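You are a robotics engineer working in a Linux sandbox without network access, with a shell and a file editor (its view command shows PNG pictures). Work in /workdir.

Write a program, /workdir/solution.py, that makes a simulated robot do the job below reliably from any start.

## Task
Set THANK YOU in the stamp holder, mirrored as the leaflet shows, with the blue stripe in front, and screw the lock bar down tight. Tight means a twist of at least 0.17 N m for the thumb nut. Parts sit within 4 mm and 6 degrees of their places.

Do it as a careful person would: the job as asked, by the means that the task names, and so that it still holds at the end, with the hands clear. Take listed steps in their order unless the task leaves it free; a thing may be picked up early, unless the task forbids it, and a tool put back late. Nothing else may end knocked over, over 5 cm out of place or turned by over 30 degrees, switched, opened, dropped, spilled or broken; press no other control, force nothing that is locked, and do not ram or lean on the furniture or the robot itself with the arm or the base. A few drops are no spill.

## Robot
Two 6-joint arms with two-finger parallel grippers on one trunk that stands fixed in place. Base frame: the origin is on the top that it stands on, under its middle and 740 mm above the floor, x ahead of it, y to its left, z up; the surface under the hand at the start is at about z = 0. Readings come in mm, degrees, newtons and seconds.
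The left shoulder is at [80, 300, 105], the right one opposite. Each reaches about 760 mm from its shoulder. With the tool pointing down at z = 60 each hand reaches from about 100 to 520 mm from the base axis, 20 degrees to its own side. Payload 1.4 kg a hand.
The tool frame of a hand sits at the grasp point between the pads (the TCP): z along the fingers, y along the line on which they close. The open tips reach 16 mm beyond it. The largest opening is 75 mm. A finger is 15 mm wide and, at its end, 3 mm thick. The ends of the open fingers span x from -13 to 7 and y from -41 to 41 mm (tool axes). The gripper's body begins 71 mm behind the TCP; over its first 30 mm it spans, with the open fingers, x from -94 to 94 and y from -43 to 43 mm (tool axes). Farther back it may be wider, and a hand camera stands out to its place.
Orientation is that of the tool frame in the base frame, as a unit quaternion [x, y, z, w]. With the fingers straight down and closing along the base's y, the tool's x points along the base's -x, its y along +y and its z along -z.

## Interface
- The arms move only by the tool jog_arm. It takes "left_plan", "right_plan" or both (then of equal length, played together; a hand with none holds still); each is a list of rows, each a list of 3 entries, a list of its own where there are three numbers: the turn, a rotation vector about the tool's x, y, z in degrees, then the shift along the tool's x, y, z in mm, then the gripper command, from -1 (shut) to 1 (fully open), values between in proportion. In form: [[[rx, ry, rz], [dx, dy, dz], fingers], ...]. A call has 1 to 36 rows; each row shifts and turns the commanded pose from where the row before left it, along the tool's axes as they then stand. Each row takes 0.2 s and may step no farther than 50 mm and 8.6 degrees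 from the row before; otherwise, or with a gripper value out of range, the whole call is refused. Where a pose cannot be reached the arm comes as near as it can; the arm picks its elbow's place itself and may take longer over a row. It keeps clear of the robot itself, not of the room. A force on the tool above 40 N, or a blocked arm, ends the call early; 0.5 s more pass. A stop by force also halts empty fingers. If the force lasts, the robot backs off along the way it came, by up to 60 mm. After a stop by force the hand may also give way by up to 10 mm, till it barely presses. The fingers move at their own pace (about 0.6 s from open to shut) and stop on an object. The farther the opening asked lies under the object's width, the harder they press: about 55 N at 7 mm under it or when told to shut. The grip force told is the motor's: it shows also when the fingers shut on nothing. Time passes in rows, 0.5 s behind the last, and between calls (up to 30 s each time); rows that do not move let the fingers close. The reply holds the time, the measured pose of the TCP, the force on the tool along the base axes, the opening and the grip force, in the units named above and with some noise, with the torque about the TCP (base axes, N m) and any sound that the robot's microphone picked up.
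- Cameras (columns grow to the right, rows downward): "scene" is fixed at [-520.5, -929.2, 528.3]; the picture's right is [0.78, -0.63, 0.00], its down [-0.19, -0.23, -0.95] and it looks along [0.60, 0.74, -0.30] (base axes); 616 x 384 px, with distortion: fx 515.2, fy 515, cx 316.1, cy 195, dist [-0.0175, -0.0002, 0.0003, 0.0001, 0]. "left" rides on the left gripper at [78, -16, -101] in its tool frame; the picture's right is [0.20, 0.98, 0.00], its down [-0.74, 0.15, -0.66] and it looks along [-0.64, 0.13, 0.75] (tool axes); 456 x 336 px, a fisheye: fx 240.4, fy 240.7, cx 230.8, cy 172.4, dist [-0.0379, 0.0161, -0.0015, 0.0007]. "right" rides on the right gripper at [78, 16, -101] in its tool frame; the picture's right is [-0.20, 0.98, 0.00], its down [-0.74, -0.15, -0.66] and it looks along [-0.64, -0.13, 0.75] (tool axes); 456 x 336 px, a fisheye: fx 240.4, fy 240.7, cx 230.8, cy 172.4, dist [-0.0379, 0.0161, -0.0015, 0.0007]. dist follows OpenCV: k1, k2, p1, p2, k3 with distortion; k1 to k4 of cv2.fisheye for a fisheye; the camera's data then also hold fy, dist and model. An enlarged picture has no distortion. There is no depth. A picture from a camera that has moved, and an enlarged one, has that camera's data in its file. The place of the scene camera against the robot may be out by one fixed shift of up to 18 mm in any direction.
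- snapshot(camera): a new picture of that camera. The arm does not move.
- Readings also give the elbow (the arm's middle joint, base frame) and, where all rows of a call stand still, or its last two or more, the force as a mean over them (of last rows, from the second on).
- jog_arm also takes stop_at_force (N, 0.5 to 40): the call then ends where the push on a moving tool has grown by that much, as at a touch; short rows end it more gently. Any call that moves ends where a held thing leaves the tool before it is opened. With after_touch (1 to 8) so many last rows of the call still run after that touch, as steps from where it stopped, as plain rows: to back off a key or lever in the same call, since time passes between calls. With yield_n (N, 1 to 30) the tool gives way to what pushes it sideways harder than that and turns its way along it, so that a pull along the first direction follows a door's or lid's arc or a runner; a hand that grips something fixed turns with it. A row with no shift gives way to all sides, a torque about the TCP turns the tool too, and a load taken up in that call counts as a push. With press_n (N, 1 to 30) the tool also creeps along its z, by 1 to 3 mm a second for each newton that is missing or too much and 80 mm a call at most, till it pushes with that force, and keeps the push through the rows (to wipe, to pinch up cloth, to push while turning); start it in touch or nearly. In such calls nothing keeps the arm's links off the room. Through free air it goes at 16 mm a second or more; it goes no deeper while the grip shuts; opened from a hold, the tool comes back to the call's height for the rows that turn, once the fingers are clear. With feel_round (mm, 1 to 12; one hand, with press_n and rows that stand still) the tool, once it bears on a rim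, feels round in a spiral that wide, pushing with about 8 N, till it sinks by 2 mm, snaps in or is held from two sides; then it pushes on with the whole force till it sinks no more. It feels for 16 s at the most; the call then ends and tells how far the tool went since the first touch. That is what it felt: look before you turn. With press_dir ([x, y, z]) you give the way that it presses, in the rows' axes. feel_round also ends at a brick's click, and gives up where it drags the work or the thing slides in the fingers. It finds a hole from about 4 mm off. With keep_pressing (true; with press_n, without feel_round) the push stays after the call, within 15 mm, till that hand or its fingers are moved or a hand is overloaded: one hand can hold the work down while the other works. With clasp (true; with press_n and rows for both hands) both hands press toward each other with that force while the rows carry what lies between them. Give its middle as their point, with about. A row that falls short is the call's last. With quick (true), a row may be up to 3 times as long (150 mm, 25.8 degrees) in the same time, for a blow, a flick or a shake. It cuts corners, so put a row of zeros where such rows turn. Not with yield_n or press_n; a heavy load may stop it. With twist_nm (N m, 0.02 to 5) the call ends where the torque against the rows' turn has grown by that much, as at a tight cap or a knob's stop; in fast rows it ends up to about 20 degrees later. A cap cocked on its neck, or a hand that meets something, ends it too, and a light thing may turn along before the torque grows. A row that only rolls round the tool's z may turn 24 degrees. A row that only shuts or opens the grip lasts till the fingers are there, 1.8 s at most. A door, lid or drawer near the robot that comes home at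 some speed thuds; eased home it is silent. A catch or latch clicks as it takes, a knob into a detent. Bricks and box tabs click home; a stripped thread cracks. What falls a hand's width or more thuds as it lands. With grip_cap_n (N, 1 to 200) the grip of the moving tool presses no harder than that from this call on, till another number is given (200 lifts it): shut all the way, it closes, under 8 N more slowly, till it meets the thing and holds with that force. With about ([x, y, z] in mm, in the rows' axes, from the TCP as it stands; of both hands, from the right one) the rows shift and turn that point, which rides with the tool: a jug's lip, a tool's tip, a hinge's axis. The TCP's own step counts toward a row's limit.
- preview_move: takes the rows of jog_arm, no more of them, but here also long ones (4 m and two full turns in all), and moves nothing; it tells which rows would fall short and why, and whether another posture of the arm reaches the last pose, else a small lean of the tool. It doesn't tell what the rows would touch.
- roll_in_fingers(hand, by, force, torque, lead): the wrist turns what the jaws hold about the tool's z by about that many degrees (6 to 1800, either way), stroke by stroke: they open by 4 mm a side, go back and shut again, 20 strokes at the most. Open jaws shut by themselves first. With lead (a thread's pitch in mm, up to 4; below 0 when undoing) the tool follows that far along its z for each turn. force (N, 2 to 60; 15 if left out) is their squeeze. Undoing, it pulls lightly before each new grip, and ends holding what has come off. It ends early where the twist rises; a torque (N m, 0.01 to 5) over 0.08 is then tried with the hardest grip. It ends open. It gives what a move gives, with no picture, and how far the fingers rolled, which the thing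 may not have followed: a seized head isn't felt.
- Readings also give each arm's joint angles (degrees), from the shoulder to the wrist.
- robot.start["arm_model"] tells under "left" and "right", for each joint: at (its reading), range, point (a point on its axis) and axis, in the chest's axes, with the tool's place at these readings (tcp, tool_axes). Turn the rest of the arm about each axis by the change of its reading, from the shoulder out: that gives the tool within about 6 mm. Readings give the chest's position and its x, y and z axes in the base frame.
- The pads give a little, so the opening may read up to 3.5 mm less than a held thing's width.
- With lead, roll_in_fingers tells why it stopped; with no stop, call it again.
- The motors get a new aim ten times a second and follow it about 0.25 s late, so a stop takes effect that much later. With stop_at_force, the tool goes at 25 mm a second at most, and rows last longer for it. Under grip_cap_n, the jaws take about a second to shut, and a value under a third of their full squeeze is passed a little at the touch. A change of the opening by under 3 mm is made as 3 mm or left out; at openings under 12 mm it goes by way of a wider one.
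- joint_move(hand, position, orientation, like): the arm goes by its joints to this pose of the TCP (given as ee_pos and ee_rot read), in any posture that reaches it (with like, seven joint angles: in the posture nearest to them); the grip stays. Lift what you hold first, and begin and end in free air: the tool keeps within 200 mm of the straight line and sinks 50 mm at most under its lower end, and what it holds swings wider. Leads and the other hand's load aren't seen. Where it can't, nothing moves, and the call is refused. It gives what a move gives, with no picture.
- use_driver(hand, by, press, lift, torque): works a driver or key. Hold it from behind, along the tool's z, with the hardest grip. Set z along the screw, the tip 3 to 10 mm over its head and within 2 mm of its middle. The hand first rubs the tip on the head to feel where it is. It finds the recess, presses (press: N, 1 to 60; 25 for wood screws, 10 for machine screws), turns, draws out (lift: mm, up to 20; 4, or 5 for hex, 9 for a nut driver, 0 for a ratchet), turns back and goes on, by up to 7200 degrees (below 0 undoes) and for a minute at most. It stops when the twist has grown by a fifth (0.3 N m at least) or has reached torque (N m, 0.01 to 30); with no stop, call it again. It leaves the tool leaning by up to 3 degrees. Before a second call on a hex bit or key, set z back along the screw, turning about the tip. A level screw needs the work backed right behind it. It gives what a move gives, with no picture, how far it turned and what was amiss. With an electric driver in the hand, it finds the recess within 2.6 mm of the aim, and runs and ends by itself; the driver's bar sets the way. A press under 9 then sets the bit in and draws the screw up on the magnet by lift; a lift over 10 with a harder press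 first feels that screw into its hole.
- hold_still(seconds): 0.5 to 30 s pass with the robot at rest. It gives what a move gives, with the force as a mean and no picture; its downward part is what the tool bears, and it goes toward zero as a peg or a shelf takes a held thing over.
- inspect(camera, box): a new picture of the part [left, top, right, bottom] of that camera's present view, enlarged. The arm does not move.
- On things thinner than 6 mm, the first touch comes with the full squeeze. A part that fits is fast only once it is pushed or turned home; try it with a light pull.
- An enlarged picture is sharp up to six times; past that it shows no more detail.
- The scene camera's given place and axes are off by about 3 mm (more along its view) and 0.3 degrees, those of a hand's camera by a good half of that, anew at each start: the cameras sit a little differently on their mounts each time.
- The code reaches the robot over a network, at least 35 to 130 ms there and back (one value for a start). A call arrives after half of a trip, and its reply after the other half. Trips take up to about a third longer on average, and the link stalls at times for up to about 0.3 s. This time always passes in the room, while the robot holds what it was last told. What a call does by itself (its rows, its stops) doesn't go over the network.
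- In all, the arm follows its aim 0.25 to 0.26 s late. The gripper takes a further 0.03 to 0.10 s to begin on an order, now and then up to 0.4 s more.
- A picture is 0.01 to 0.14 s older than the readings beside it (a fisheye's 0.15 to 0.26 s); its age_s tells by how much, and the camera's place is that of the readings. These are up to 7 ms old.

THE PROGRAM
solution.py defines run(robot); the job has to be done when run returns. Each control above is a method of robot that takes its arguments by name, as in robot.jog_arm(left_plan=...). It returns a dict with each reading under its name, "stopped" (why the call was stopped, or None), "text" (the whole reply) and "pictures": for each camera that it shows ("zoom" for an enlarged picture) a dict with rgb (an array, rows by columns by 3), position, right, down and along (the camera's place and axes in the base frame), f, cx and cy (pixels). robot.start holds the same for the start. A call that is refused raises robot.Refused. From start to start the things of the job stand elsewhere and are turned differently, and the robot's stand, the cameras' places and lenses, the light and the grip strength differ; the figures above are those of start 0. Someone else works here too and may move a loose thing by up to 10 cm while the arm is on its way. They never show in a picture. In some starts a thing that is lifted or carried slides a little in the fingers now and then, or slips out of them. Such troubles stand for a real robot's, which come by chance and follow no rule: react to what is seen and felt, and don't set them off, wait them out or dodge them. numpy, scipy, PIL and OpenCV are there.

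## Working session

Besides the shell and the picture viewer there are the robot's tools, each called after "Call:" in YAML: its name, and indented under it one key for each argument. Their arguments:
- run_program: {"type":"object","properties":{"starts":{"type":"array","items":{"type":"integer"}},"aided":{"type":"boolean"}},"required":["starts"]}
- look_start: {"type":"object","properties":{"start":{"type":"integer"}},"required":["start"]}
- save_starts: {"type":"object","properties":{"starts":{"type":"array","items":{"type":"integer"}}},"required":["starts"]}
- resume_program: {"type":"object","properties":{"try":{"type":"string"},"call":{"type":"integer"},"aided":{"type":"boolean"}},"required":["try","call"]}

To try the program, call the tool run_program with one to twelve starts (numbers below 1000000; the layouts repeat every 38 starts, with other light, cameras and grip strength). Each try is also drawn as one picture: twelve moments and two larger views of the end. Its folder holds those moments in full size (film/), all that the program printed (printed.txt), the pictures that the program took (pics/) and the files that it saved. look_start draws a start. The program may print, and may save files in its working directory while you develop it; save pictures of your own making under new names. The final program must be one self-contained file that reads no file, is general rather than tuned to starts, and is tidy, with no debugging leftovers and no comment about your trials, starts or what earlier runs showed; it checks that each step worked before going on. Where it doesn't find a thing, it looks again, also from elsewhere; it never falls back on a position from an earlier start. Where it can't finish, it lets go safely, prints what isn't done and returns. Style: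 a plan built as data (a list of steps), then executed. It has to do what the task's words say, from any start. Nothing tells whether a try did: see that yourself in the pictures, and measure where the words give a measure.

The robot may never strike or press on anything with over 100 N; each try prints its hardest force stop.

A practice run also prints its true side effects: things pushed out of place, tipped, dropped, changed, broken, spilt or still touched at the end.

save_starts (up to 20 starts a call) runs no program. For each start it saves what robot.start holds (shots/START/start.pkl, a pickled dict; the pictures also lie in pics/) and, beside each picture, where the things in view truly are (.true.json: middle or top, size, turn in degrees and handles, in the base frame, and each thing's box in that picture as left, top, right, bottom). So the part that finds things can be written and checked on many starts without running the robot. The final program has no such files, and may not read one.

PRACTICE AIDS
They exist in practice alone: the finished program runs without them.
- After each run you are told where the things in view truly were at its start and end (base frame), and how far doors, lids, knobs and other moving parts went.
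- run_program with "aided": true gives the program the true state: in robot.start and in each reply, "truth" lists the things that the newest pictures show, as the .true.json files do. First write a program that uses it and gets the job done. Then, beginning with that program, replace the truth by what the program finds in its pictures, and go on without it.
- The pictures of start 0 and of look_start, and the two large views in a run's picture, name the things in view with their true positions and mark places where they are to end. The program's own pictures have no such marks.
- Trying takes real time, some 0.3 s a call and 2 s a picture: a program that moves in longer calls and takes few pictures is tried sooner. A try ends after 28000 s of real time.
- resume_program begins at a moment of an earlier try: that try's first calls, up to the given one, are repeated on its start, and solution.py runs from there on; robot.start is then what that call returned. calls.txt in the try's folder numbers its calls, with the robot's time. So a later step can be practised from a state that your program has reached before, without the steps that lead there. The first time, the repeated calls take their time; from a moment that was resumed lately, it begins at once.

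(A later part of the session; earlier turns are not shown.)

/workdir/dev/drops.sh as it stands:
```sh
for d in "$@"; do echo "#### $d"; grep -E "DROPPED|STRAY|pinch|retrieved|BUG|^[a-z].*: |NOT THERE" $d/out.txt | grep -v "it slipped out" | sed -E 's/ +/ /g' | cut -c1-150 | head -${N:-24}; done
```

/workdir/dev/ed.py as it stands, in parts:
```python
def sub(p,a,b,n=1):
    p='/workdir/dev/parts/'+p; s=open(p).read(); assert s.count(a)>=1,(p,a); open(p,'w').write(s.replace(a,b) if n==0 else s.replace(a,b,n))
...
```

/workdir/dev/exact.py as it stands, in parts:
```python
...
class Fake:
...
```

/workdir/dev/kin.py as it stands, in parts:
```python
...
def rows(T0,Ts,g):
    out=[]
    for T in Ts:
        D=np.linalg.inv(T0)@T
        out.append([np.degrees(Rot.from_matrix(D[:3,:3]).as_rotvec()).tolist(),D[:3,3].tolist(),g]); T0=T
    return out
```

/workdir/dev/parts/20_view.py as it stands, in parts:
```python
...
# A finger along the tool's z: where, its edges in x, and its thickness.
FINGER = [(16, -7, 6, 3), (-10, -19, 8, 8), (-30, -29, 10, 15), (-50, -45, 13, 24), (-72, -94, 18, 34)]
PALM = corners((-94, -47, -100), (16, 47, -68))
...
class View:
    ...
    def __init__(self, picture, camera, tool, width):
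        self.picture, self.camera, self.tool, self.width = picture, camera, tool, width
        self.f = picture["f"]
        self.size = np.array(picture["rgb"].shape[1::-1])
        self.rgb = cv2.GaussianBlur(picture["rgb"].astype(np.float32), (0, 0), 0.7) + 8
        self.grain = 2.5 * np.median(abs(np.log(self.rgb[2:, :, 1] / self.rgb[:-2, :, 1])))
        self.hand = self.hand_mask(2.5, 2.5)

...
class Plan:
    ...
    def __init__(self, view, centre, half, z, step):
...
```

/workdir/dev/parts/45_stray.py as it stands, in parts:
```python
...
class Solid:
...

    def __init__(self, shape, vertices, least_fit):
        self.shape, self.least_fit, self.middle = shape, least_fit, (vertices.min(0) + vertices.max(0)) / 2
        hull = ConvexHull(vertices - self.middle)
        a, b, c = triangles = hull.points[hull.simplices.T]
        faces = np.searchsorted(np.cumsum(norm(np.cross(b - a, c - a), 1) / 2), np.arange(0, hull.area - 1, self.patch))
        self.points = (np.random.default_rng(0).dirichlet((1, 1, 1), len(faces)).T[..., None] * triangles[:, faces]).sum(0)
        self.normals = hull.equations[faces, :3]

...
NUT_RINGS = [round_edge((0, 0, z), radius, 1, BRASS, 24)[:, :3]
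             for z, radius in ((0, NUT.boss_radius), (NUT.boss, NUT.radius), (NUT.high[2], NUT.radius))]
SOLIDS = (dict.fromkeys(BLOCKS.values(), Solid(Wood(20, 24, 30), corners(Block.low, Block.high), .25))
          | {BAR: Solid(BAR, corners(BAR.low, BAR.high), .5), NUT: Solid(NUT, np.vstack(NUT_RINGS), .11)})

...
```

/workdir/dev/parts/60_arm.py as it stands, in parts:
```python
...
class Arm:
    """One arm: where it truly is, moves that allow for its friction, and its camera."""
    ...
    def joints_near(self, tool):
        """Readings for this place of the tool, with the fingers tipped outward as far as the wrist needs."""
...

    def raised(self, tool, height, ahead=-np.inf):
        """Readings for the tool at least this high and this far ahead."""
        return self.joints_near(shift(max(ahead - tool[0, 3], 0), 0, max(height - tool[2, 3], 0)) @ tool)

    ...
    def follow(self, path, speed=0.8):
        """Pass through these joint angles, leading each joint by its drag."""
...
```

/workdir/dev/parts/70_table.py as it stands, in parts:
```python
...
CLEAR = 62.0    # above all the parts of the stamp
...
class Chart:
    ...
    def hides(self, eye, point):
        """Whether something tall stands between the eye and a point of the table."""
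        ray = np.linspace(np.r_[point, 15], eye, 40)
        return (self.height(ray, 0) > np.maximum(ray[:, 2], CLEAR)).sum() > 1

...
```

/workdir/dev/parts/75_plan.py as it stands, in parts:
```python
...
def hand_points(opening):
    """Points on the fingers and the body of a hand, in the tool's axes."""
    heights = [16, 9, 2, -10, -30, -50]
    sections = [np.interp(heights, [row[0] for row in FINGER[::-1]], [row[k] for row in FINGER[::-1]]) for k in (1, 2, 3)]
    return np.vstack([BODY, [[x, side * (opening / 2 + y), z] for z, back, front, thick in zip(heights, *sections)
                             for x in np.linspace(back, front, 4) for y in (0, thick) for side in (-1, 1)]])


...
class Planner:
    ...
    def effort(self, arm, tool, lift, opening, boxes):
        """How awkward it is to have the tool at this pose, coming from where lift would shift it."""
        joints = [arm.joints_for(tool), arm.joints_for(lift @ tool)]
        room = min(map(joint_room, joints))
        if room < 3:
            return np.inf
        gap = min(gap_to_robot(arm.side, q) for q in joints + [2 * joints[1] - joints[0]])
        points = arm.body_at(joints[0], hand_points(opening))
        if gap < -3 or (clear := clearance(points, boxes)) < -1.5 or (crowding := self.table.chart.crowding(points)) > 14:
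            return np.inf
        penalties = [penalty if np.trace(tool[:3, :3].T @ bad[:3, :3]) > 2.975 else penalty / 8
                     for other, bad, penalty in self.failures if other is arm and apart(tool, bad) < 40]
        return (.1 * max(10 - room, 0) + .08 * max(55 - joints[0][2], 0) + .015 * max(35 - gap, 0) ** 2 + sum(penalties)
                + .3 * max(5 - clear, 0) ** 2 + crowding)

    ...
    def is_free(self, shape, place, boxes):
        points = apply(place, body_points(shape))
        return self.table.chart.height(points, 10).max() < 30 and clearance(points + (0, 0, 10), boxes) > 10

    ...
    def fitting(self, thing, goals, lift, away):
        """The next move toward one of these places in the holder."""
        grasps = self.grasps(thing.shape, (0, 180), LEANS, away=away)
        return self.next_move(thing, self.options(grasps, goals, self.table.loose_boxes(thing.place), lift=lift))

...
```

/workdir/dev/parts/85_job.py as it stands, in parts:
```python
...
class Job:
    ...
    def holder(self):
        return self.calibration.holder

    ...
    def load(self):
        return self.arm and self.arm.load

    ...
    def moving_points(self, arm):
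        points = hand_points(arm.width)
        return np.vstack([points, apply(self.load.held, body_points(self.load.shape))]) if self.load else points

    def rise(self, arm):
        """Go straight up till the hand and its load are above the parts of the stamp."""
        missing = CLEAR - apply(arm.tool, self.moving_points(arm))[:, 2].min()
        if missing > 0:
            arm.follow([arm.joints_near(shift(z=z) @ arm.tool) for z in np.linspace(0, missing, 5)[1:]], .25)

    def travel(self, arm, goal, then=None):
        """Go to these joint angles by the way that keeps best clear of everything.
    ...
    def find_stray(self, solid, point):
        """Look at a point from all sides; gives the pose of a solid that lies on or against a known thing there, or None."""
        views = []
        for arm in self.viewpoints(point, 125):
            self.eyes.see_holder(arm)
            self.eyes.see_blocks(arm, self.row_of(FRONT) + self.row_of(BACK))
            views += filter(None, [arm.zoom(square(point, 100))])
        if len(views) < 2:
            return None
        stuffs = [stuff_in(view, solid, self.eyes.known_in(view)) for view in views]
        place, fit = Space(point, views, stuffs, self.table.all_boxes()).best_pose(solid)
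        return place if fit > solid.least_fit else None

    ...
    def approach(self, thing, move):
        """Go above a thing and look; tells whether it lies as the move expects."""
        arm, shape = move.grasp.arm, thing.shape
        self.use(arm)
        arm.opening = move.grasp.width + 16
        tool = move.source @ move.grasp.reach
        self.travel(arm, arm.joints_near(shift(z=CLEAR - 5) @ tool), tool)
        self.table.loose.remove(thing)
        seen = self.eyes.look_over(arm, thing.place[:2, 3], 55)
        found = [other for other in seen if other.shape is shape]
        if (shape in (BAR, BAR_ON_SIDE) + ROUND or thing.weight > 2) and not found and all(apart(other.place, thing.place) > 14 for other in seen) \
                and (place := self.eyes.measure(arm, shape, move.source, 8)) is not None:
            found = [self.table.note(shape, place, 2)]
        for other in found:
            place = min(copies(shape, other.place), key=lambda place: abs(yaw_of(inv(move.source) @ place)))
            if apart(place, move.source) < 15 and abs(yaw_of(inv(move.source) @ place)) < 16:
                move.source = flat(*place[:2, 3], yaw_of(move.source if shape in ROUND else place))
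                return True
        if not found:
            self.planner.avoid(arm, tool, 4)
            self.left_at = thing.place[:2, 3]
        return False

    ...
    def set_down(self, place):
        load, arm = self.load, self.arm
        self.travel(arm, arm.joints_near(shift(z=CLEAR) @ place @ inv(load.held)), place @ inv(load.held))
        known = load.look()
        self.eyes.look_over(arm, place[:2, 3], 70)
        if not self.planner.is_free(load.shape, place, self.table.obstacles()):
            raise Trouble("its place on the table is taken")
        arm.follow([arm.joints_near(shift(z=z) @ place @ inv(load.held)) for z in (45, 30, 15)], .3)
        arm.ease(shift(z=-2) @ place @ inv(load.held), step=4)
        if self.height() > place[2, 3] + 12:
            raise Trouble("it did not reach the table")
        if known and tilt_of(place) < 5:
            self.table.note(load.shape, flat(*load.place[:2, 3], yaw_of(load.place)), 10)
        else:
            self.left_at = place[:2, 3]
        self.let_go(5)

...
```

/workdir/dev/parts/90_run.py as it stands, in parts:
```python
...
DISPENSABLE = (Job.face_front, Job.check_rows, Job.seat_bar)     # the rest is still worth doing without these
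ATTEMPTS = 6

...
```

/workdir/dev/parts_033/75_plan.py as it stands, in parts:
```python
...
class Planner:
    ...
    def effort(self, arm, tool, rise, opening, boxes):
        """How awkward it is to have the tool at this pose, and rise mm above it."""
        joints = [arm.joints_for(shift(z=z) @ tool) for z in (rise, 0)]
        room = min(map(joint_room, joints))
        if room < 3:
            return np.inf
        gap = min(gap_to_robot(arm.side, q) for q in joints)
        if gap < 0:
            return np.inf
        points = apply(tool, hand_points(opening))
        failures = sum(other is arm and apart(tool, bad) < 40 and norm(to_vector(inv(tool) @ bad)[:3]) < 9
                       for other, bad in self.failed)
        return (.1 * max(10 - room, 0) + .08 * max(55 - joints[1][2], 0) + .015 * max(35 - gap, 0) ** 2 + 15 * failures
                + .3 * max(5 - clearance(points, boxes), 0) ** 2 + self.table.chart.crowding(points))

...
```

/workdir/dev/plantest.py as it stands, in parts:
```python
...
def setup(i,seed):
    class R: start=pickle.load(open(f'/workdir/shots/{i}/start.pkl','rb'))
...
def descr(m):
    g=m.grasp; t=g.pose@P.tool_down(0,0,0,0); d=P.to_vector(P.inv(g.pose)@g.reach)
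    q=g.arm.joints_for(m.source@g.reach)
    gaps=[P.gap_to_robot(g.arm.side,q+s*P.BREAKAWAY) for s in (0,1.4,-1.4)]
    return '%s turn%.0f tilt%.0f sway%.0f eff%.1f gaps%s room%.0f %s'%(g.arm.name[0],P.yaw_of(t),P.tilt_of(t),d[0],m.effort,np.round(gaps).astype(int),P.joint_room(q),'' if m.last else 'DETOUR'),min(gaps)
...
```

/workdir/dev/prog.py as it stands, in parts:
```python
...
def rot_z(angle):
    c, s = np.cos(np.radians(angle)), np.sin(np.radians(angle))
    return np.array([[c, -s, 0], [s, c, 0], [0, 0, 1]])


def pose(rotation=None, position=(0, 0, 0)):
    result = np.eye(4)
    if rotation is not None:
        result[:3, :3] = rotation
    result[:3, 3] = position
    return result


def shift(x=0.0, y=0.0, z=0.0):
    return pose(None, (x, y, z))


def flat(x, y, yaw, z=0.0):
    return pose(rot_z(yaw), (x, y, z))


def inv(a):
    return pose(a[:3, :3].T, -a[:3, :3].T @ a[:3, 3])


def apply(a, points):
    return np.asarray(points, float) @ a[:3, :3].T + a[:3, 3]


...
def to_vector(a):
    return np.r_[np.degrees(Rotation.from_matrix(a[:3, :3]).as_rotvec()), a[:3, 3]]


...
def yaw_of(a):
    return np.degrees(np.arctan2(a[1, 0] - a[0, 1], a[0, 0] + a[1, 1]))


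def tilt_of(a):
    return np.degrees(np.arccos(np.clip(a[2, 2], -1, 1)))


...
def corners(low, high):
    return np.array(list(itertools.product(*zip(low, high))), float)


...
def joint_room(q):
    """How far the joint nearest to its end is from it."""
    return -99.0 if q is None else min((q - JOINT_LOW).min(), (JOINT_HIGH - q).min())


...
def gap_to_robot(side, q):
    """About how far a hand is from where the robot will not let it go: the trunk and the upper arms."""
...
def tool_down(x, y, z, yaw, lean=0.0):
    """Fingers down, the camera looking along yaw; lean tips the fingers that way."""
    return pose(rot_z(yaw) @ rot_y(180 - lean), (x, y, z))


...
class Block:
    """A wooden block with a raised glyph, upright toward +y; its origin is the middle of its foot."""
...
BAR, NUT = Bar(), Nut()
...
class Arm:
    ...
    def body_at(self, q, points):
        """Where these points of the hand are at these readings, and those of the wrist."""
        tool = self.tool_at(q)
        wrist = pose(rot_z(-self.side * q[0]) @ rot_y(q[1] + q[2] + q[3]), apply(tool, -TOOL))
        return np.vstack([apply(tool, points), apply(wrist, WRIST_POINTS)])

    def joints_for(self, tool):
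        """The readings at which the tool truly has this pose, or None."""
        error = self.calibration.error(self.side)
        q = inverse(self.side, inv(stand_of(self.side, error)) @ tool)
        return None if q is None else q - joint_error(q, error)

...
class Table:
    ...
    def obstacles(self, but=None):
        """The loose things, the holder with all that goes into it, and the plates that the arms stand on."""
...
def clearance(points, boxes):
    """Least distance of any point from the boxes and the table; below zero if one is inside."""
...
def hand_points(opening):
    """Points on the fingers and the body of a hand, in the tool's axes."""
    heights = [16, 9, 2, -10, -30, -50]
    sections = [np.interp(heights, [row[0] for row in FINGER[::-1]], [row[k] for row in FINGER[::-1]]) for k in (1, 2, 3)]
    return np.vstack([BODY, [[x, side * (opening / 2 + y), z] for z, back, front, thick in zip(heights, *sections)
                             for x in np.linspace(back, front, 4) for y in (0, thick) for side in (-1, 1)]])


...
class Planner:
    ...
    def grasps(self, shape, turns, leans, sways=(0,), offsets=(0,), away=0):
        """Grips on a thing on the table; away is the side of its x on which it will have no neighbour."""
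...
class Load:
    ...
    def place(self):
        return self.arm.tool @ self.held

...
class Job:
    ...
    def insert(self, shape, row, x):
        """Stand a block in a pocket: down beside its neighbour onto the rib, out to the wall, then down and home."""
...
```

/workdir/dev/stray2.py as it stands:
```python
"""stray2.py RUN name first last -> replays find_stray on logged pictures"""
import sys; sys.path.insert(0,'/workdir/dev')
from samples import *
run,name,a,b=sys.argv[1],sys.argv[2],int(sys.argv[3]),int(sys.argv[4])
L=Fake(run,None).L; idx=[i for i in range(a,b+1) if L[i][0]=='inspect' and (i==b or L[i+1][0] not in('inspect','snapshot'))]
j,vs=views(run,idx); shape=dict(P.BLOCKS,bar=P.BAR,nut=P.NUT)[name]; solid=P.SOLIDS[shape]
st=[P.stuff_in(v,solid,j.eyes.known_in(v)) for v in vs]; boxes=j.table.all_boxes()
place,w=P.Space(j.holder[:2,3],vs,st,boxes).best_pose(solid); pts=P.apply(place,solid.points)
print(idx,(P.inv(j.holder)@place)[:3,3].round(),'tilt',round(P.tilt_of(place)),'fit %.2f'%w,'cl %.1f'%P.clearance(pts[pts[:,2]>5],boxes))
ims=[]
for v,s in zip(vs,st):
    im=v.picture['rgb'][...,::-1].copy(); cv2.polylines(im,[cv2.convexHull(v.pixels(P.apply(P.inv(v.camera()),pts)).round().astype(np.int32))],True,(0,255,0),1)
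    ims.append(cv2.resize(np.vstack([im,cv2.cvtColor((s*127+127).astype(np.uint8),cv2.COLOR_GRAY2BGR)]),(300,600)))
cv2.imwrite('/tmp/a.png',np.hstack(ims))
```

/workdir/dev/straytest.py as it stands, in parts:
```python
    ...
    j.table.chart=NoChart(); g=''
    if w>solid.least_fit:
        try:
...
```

```bash
cd /workdir && awk '/= set H/{f=1} /= set A/{f=0} f' runs/044_start56/out.txt | grep -v -E " (load|at|blocks|blocked) " | cut -c1-140 | sed -n 8,70p; grep -c "move H" runs/0{3,4}*_start18/out.txt; grep -h "move H" runs/04*_start18/out.txt runs/038_start18/out.txt | cut -c1-120
```

```text
 322  432 move H left turn 180 lean -10 sway 0 (136 295 -148) -> (335 44 -101) effort 35.4 last
 334  438 move H left turn 0 lean -20 sway -14 (136 295 32) -> (210 0 180) effort 35.7 DETOUR
 344  440 move H left turn 0 lean 0 sway -28 (136 295 32) -> (210 0 0) effort 38.6 DETOUR
 346  443 move H left turn 90 lean -10 sway 14 (136 295 -148) -> (210 0 90) effort 41.5 DETOUR
 354  445 move H left turn 180 lean -30 sway -14 (136 295 -148) -> (210 0 30) effort 45.0 DETOUR
 362  448 move H left turn 180 lean -10 sway -28 (136 295 -148) -> (210 0 0) effort 48.7 DETOUR
   #365 jog_arm: left hand out of reach, approached as far as the arm can: row 14 (row 14: the arm would meet the robot's body; short by 6.0
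set H: out of reach
 365  454 RECOVER
 366  455 move H left turn 180 lean 0 sway -14 (136 295 -148) -> (210 0 180) effort 50.4 DETOUR
 374  457 move H right turn 0 lean 20 sway -28 (136 295 32) -> (210 0 0) effort 52.8 DETOUR
 390  466 move H left turn 0 lean 10 sway -28 (136 295 32) -> (210 0 0) effort 53.4 DETOUR
 393  470 move H left turn 180 lean -20 sway -28 (136 295 -148) -> (210 0 0) effort 54.4 DETOUR
   #398 jog_arm: left hand out of reach, approached as far as the arm can: row 21 (row 21: the arm would meet the robot's body; short by 10.
set H: out of reach
 398  478 RECOVER
 399  479 move H left turn 180 lean -30 sway -28 (136 295 -148) -> (210 0 30) effort 56.2 DETOUR
 404  486   slid [-0.6 -1.3 -1.7 -1.8  1.5 -2.4]
 405  486   measure 0.57 0.67 s1.7 [-1.   0.3  0.3 -1.   0.3 -0.3]
set H: the fingers did not get round it
 408  494 RECOVER
 410  498 move H left turn -90 lean -30 sway 28 (139 295 32) -> (210 0 120) effort 55.4 DETOUR
 418  500 move H left turn 90 lean 0 sway 14 (139 295 -148) -> (210 0 180) effort 58.6 DETOUR
 428  503 move H left turn 90 lean -20 sway 28 (139 295 -148) -> (210 0 90) effort 61.8 DETOUR
 438  505 move H left turn 90 lean -10 sway 28 (139 295 -148) -> (210 0 90) effort 65.7 DETOUR
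 448  508 move H left turn 90 lean 0 sway 28 (139 295 -148) -> (210 0 180) effort 69.3 DETOUR
 456  511 move H right turn 0 lean 20 sway -28 (139 295 32) -> (210 0 0) effort 72.5 DETOUR
 471  520 move H left turn 90 lean 10 sway 28 (139 295 -148) -> (210 0 180) effort 73.4 DETOUR
 481  526 move H left turn 180 lean -10 sway -28 (139 295 -148) -> (210 0 0) effort 77.5 DETOUR
   #484 jog_arm: left hand out of reach, approached as far as the arm can: row 21 (row 21: the arm would meet the robot's body; short by 5.0
set H: out of reach
 484  534 RECOVER
 485  535 move H left turn 90 lean 20 sway 28 (139 295 -148) -> (210 0 180) effort 78.5 DETOUR
 485  535 move H left turn 0 lean 10 sway -28 (139 295 32) -> (210 0 0) effort 80.1 DETOUR
 485  535 move H left turn 180 lean -20 sway -28 (139 295 -148) -> (210 0 0) effort 81.2 DETOUR
 491  546   slid [ 0.  -0.1  0.2 -0.   0.1  1. ]
 492  546   measure 0.61 0.74 s1.7 [-1.   0.4  0.2 -0.6  0.2  0.7]
 495  554  took w22.8 [ 0.9  1.1  0.9 -4.4  0.4 -3.5]
 508  582  set down (210 0 0) tilt 0
 508  582 move H left turn 0 lean 10 sway 0 (211 -0 0) -> (335 44 -101) effort 0.0 last
 514  593   slid [ 0.2 -0.2 -0.1 -1.9 -1.5 -1.9]
 515  593   measure 0.59 1.00 s1.8 [ 0.3 -1.  -0.2  0.5  0.1  0.5]
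 518  602  took w22.8 [ 0.2 -0.   0.2  0.5  0.1 -1. ]
 526  612   holder 0.61 0.74 s1.0 [-0.2 -0.2 -0.  -0.1 -0.1 -0. ] 
 529  615   holder 0.58 0.74 s1.1 [-0.3  0.   0.1 -0.3 -0.2  0.4] 
 535  634   holder 0.58 0.78 s0.7 [-0.1 -0.  -0.  -0.4  0.1 -0. ] 
runs/033_start18/out.txt:80
runs/036_start18/out.txt:33
runs/037_start18/out.txt:0
runs/038_start18/out.txt:12
 227  358 move H left turn -90 lean -30 sway 14 (137 296 32) -> (235 0 -90) effort 15.5 DETOUR
 240  372 move H left turn 0 lean -20 sway 0 (137 296 32) -> (235 0 180) effort 17.9 DETOUR
 248  375 move H left turn -90 lean -20 sway 14 (137 296 32) -> (235 0 -90) effort 19.9 DETOUR
 256  378 move H left turn 0 lean -30 sway 0 (137 296 32) -> (235 0 180) effort 22.2 DETOUR
 262  381 move H left turn 0 lean -10 sway -14 (137 296 32) -> (235 0 0) effort 24.3 DETOUR
 272  384 move H left turn 90 lean -10 sway 14 (137 296 -148) -> (235 0 -90) effort 26.7 DETOUR
 280  387 move H right turn 180 lean 20 sway -28 (137 296 -148) -> (310 -50 -120) effort 28.3 DETOUR
 295  392 move H left turn 0 lean -20 sway -14 (137 296 32) -> (235 0 180) effort 28.6 DETOUR
 308  398 move H left turn 0 lean 0 sway -28 (137 296 32) -> (235 0 0) effort 30.6 DETOUR
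 312  407 move H left turn 0 lean -30 sway -14 (137 296 32) -> (235 0 180) effort 32.2 DETOUR
 318  409 move H left turn 180 lean -10 sway -28 (137 296 -148) -> (235 0 180) effort 34.8 DETOUR
 340  446 move H left turn 0 lean 10 sway 0 (234 0 0) -> (338 47 -94) effort 0.0 lastgrep: runs/04*_start18/out.txt: No such file or directory
grep: runs/04*_start18/out.txt: No such file or directory
```

```bash
cd /workdir && sed -n 95,193p dev/parts/10_geometry.py
```

```text
    """Distance of two poses along the table."""
    return norm(a[:2, 3] - b[:2, 3])


def corners(low, high):
    return np.array(list(itertools.product(*zip(low, high))), float)


def bounds(shape, place, margin=0.0):
    return apply(place, corners(np.array(shape.low) - margin, np.array(shape.high) + margin))


def jacobian(function, x, step=1e-3):
    value = function(x)
    return value, np.array([(function(x + step * unit) - value) / step for unit in np.eye(len(x))]).T


# -------------------------------------------------------------- kinematics

SIDES = {"left": 1, "right": -1}
UPPER_ARM, FOREARM, FOREARM_BEND, WRIST = 264.0, 252.24, 13.76, 74.0
TOOL = np.array([44.0, 0.0, 166.4])
SHOULDER = np.array([20.0, 0.0, 105.0])
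JOINT_LOW = np.array([-148, -88, 23, -88, 2, -118.0])      # the elbow is kept from stretching straight
JOINT_HIGH = np.array([173, 118, 175, 88, 178, 118.0])


def arm_foot(side):
    return np.array([60.0, 300.0 * side, 0.0])


def forward(side, q):
    swing, pitch = rot_z(-side * q[0]), rot_y(q[1] + q[2] + q[3])
    wrist = (SHOULDER + UPPER_ARM * rot_y(q[1])[:, 2] + FOREARM * rot_y(q[1] + q[2] - FOREARM_BEND)[:, 2]
             + WRIST * pitch[:, 2])
    rotation = swing @ pitch @ rot_x(-side * (q[4] - 90)) @ rot_z(-side * q[5])
    return pose(rotation, arm_foot(side) + swing @ wrist + rotation @ TOOL)


def inverse(side, tool):
    """Joint angles for a tool pose, or None beyond the arm's length."""
    wrist = tool[:3, 3] - tool[:3, :3] @ TOOL - arm_foot(side)
    swing = np.degrees(np.arctan2(wrist[1], wrist[0]))
    m = rot_z(-swing) @ tool[:3, :3]
    sideways = -np.degrees(np.arcsin(np.clip(m[1, 2], -1, 1)))
    pitch = np.degrees(np.arctan2(m[0, 2], m[2, 2])) % 360
    roll = np.degrees(np.arctan2(m[1, 0], m[1, 1]))
    x, _, z = rot_z(-swing) @ wrist - SHOULDER - WRIST * rot_y(pitch)[:, 2]
    cosine = (x * x + z * z - UPPER_ARM ** 2 - FOREARM ** 2) / (2 * UPPER_ARM * FOREARM)
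    if abs(cosine) > 1:
        return None
    bend = np.arccos(cosine)
    shoulder = np.degrees(np.arctan2(x, z) - np.arctan2(FOREARM * np.sin(bend), UPPER_ARM + FOREARM * cosine))
    elbow = np.degrees(bend) + FOREARM_BEND
    return np.array([-side * swing, shoulder, elbow, pitch - shoulder - elbow, 90 - side * sideways, -side * roll])


def joint_room(q):
    """How far the joint nearest to its end is from it."""
    return -99.0 if q is None else min((q - JOINT_LOW).min(), (JOINT_HIGH - q).min())


# Balls (middle and radius) round the left hand and its camera, in the tool's axes.
HAND_BALLS = np.array([(-4, 0, 4, 15), (-6, 0, -40, 26), (-38, 0, -85, 44), (-63, 0, -81, 46), (-6, 35, -82, 14),
                       (0, -37, -76, 7), (90, -20, -122, 12), (78, -17, -109, 16)])
WRIST_RADIUS, ARM_RADIUS = 56, 42
# Rods (both ends and radius) round the left half of the trunk: the camera's pole, foot and head, and an arm's base.
TRUNK_RODS = np.array([(17, 0, 59, -145, 0, 460, 19), (-1, 0, 0, -1, 0, 39, 46), (-39, 0, 434, -39, 68, 434, 24),
                       (60, 300, 0, 60, 300, 92, 42), (60, 229, 34, 60, 371, 34, 40)])
# Points round the wrist and the motor that sticks out ahead of it, in the axes of the wrist's first link.
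WRIST_POINTS = np.array([rot_x(angle) @ (x, 0, 36) for x in (35, -10, -55, -95) for angle in range(0, 360, 60)])
PARKED = np.array([-80, 25, 55, 85, 90, 0.0])       # the joint angles of an arm that waits


def upper_arm(side, q):
    """Shoulder and elbow."""
    swing = rot_z(-side * q[0])
    shoulder = arm_foot(side) + swing @ SHOULDER
    return shoulder, shoulder + UPPER_ARM * swing @ rot_y(q[1])[:, 2]


PARKED_RODS = {side: np.r_[np.hstack(upper_arm(side, PARKED)), ARM_RADIUS] for side in SIDES.values()}


def gap_to_robot(side, q):
    """About how far a hand is from where the robot will not let it go: the trunk and the upper arms."""
    tool, (shoulder, elbow) = forward(side, q), upper_arm(side, q)
    wrist = elbow + FOREARM * rot_z(-side * q[0]) @ rot_y(q[1] + q[2] - FOREARM_BEND)[:, 2]
    balls = np.vstack([apply(tool, HAND_BALLS[:, :3] * (1, side, 1)), wrist])
    balls[:, 2] = np.maximum(balls[:, 2], 35)
    rods = np.vstack([TRUNK_RODS, TRUNK_RODS * (1, -1, 1, 1, -1, 1, 1), np.r_[shoulder, elbow, ARM_RADIUS], PARKED_RODS[-side]])
    offsets, runs = balls[:, None] - rods[:, :3], rods[:, 3:6] - rods[:, :3]
    along = np.clip((offsets * runs).sum(2) / (runs * runs).sum(1), 0, 1)
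    return (norm(offsets - along[..., None] * runs, 2) - rods[:, 6] - np.r_[HAND_BALLS[:, 3], WRIST_RADIUS][:, None]).min()


def tool_down(x, y, z, yaw, lean=0.0):
    """Fingers down, the camera looking along yaw; lean tips the fingers that way."""
    return pose(rot_z(yaw) @ rot_y(180 - lean), (x, y, z))
```

```bash
cd /workdir && cat > /tmp/t.py <<'EOF'
import sys; sys.path.insert(0,'/workdir/dev')
from plantest import *
j=setup(18,0); R=__import__('exact').Fake('044_start56',None); j.calibration.mean=[l[3] for l in R.L[:264] if l[3]][-1]['mean'].copy()
th=[t for t in j.table.loose if t.shape.name=='H'][0]; th.place=P.flat(136,295,-148); sh=th.shape; rows=[]
for g in j.planner.grasps(sh,sh.grips,P.LEANS+(40,-30,-40),sh.sways):
    tool=th.place@g.reach; arm=g.arm
    def gap(d):
        q=arm.joints_for(P.shift(*d)@tool); return -99 if P.joint_room(q)<3 else P.gap_to_robot(arm.side,q)
    g0=gap((0,0,0))
    if g0<-3: continue
    best=max((gap((40*np.cos(a),40*np.sin(a),57)),round(np.degrees(a))) for a in np.radians(range(0,360,45)))
    t=g.pose@P.tool_down(0,0,0,0)
    rows.append((min(g0,gap((0,0,25)),best[0]),'%s yaw %4.0f tilt %2.0f sway %3.0f  gaps %3.0f %3.0f %3.0f  slanted %3.0f dir %d clear %.0f'%(arm.name,P.yaw_of(th.place@t),P.tilt_of(t),P.to_vector(P.inv(g.pose)@g.reach)[0],g0,gap((0,0,25)),gap((0,0,57)),*best,P.clearance(arm.body_at(arm.joints_for(tool),P.hand_points(g.width+9)),j.table.obstacles(th.place)))))
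for r in sorted(rows)[::-1][:22]: print(r[1])
EOF
python /tmp/t.py
```

```text
left yaw   32 tilt  0 sway -28  gaps  12   6 -99  slanted  35 dir 45 clear 19
left yaw  -58 tilt 10 sway  14  gaps   7   4 -99  slanted  40 dir 0 clear 22
left yaw   32 tilt 20 sway   0  gaps   7   4   1  slanted  40 dir 0 clear 23
left yaw   32 tilt 10 sway -14  gaps   9   3   1  slanted  40 dir 0 clear 24
left yaw   32 tilt 10 sway -28  gaps   3   2 -99  slanted  43 dir 0 clear 15
left yaw   32 tilt  0 sway -14  gaps   2  -2   2  slanted  40 dir 0 clear 23
left yaw   32 tilt 10 sway   0  gaps   4  -3   1  slanted  40 dir 0 clear 23
left yaw  122 tilt 20 sway -28  gaps  -3  -1 -99  slanted -99 dir 315 clear 17
left yaw  122 tilt 10 sway -28  gaps  -3  -1 -99  slanted -99 dir 315 clear 21
left yaw  -58 tilt 40 sway  28  gaps  18 -99 -99  slanted -99 dir 315 clear 13
left yaw  -58 tilt 40 sway  14  gaps   5   7 -99  slanted -99 dir 315 clear 14
left yaw  -58 tilt 30 sway  28  gaps  22  15 -99  slanted -99 dir 315 clear 23
left yaw  -58 tilt 30 sway  28  gaps  -2 -99 -99  slanted -99 dir 315 clear -3
left yaw  -58 tilt 30 sway  14  gaps   6   9 -99  slanted -99 dir 315 clear 22
left yaw  -58 tilt 20 sway  28  gaps  20  14 -99  slanted -99 dir 315 clear 23
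left yaw  -58 tilt 20 sway  28  gaps   1 -99 -99  slanted -99 dir 315 clear 16
left yaw  -58 tilt 20 sway  14  gaps   9  10 -99  slanted -99 dir 315 clear 22
left yaw  -58 tilt 10 sway  28  gaps  17  12 -99  slanted -99 dir 315 clear 22
left yaw  -58 tilt 10 sway  28  gaps   6   3 -99  slanted -99 dir 315 clear 21
left yaw  -58 tilt  0 sway  28  gaps  13   7 -99  slanted -99 dir 315 clear 21
left yaw   32 tilt 40 sway -28  gaps  23 -99 -99  slanted -99 dir 315 clear -6
left yaw   32 tilt 40 sway -14  gaps  20  14 -99  slanted -99 dir 315 clear -5
```

```bash
cd /workdir
cat > /tmp/e.py <<'EOF'
import sys; sys.path.insert(0,'/workdir/dev')
from ed import *
sub('20_view.py','FINGER = [(16, -7, 6, 3), (-10, -19, 8, 8), (-30, -29, 10, 15), (-50, -45, 13, 24), (-72, -94, 18, 34)]','FINGER = [(16, -7, 6, 3), (-10, -28, 8, 8), (-30, -52, 10, 15), (-47, -94, 13, 22), (-72, -94, 18, 34)]')
sub('75_plan.py','heights = [16, 9, 2, -10, -30, -50]','heights = [16, 9, 2, -10, -20, -30, -36, -42, -47]')
sub('75_plan.py','''        gap = min(gap_to_robot(arm.side, q) for q in joints + [2 * joints[1] - joints[0]])''','''        gap = min(gap_to_robot(arm.side, q) for q in joints)''')
sub('60_arm.py','''    def raised(self''','''    def above(self, tool, height):
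        """Readings for the tool this much higher; well off the table, it veers aside where the robot is in its way."""
        options = [self.joints_near(shift(z=height) @ tool)]
        for angle in range(0, 360, 45) if gap_to_robot(self.side, options[0]) < 20 else ():
            with contextlib.suppress(Blocked):
                options.append(self.joints_near(shift(*rot_z(angle)[:2, 0] * 1.2 * max(height - 25, 0), height) @ tool))
        return max(options, key=lambda q: gap_to_robot(self.side, q))

    def raised(self''')
sub('85_job.py','arm.follow([arm.joints_near(shift(z=z) @ arm.tool) for z in np.linspace(0, missing, 5)[1:]], .25)','arm.follow([arm.above(arm.tool, z) for z in np.linspace(0, missing, 5)[1:]], .25)')
sub('85_job.py','"""Go straight up till','"""Go up till')
sub('85_job.py','self.travel(arm, arm.joints_near(shift(z=CLEAR - 5) @ tool), tool)','self.travel(arm, arm.above(tool, CLEAR - 5), tool)')
sub('85_job.py','''        if not self.planner.is_free(load.shape, place, self.table.obstacles()):
''','''        if clearance(apply(shift(z=4) @ place @ inv(load.held), self.moving_points(arm)), self.table.obstacles()) < 0:
''')
sub('45_stray.py','''    def __init__(self, shape, vertices, least_fit):
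        self.shape, self.least_fit, self.middle = shape, least_fit, (vertices''','''    def __init__(self, shape, vertices):
        self.shape, self.middle = shape, (vertices''')
sub('45_stray.py','corners(Block.low, Block.high), .25))','corners(Block.low, Block.high)))')
sub('45_stray.py','corners(BAR.low, BAR.high), .5)','corners(BAR.low, BAR.high))')
sub('45_stray.py','np.vstack(NUT_RINGS), .11)','np.vstack(NUT_RINGS))')
sub('85_job.py','fit > solid.least_fit','fit > .12')
sub('70_table.py','''        """Whether something tall stands between the eye and a point of the table."""
        ray = np.linspace(np.r_[point, 15], eye, 40)
        return (self''','''        """Whether a point lies behind the robot, or something tall stands between it and the eye."""
        ray = np.linspace(np.r_[point, 15], eye, 40)
        return point[0] < -70 or (self''')
sub('90_run.py','ATTEMPTS = 6','ATTEMPTS = 8')
EOF
python /tmp/e.py; python dev/build.py; sed -i 's/w>solid.least_fit/w>.12/' dev/straytest.py; cat > dev/planall.py <<'EOF'
"""planall.py VERSION layouts: first move for every part"""
import sys,importlib; sys.path[:0]=['/workdir/dev','/workdir/dev/versions']
sys.modules['prog']=importlib.import_module(sys.argv[1])
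from plantest import *
for i in map(int,sys.argv[2:]):
    j=setup(i,0); j.table.fitted=[]
    for th in list(j.table.loose):
        n=th.shape.name
        if n in P.SPARE_LETTERS: continue
        goal={'nut':P.shift(70,0,36),'bar':P.shift(z=36)}.get(n,P.shift(0,21,12))
        try: m=j.planner.fitting(th,[j.holder@goal],P.shift(z=43 if n not in('nut','bar') else 26),0); d=descr(m)[0]
        except P.Trouble as e: d='FAIL '+str(e)
        print(i,n,th.place[:2,3].round(),'|',d,flush=True)
EOF
(timeout 570 python dev/planall.py v044 $(seq 0 37) > /tmp/old.txt &) ; timeout 570 python dev/planall.py prog $(seq 0 37) > /tmp/new.txt; sleep 3; wc -l /tmp/old.txt /tmp/new.txt; grep -c DETOUR /tmp/old.txt /tmp/new.txt; grep FAIL /tmp/old.txt /tmp/new.txt
```

```text
  478 /tmp/old.txt
  478 /tmp/new.txt
  956 total
/tmp/old.txt:74
/tmp/new.txt:73
/tmp/new.txt:18 nut [ 556. -183.] | FAIL it is out of reach
```

```bash
cd /workdir && wc -l dev/parts/*.py && cat dev/planall.py
```

```text
   193 dev/parts/10_geometry.py
   256 dev/parts/20_view.py
   208 dev/parts/30_shapes.py
   221 dev/parts/40_find.py
    77 dev/parts/45_stray.py
    88 dev/parts/50_calibration.py
   266 dev/parts/60_arm.py
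   127 dev/parts/70_table.py
   201 dev/parts/75_plan.py
   221 dev/parts/80_look.py
   629 dev/parts/85_job.py
    52 dev/parts/90_run.py
  2539 total
"""planall.py VERSION layouts: first move for every part"""
import sys,importlib; sys.path[:0]=['/workdir/dev','/workdir/dev/versions']
sys.modules['prog']=importlib.import_module(sys.argv[1])
from plantest import *
for i in map(int,sys.argv[2:]):
    j=setup(i,0); j.table.fitted=[]
    for th in list(j.table.loose):
        n=th.shape.name
        if n in P.SPARE_LETTERS: continue
        goal={'nut':P.shift(70,0,36),'bar':P.shift(z=36)}.get(n,P.shift(0,21,12))
        try: m=j.planner.fitting(th,[j.holder@goal],P.shift(z=43 if n not in('nut','bar') else 26),0); d=descr(m)[0]
        except P.Trouble as e: d='FAIL '+str(e)
        print(i,n,th.place[:2,3].round(),'|',d,flush=True)
```

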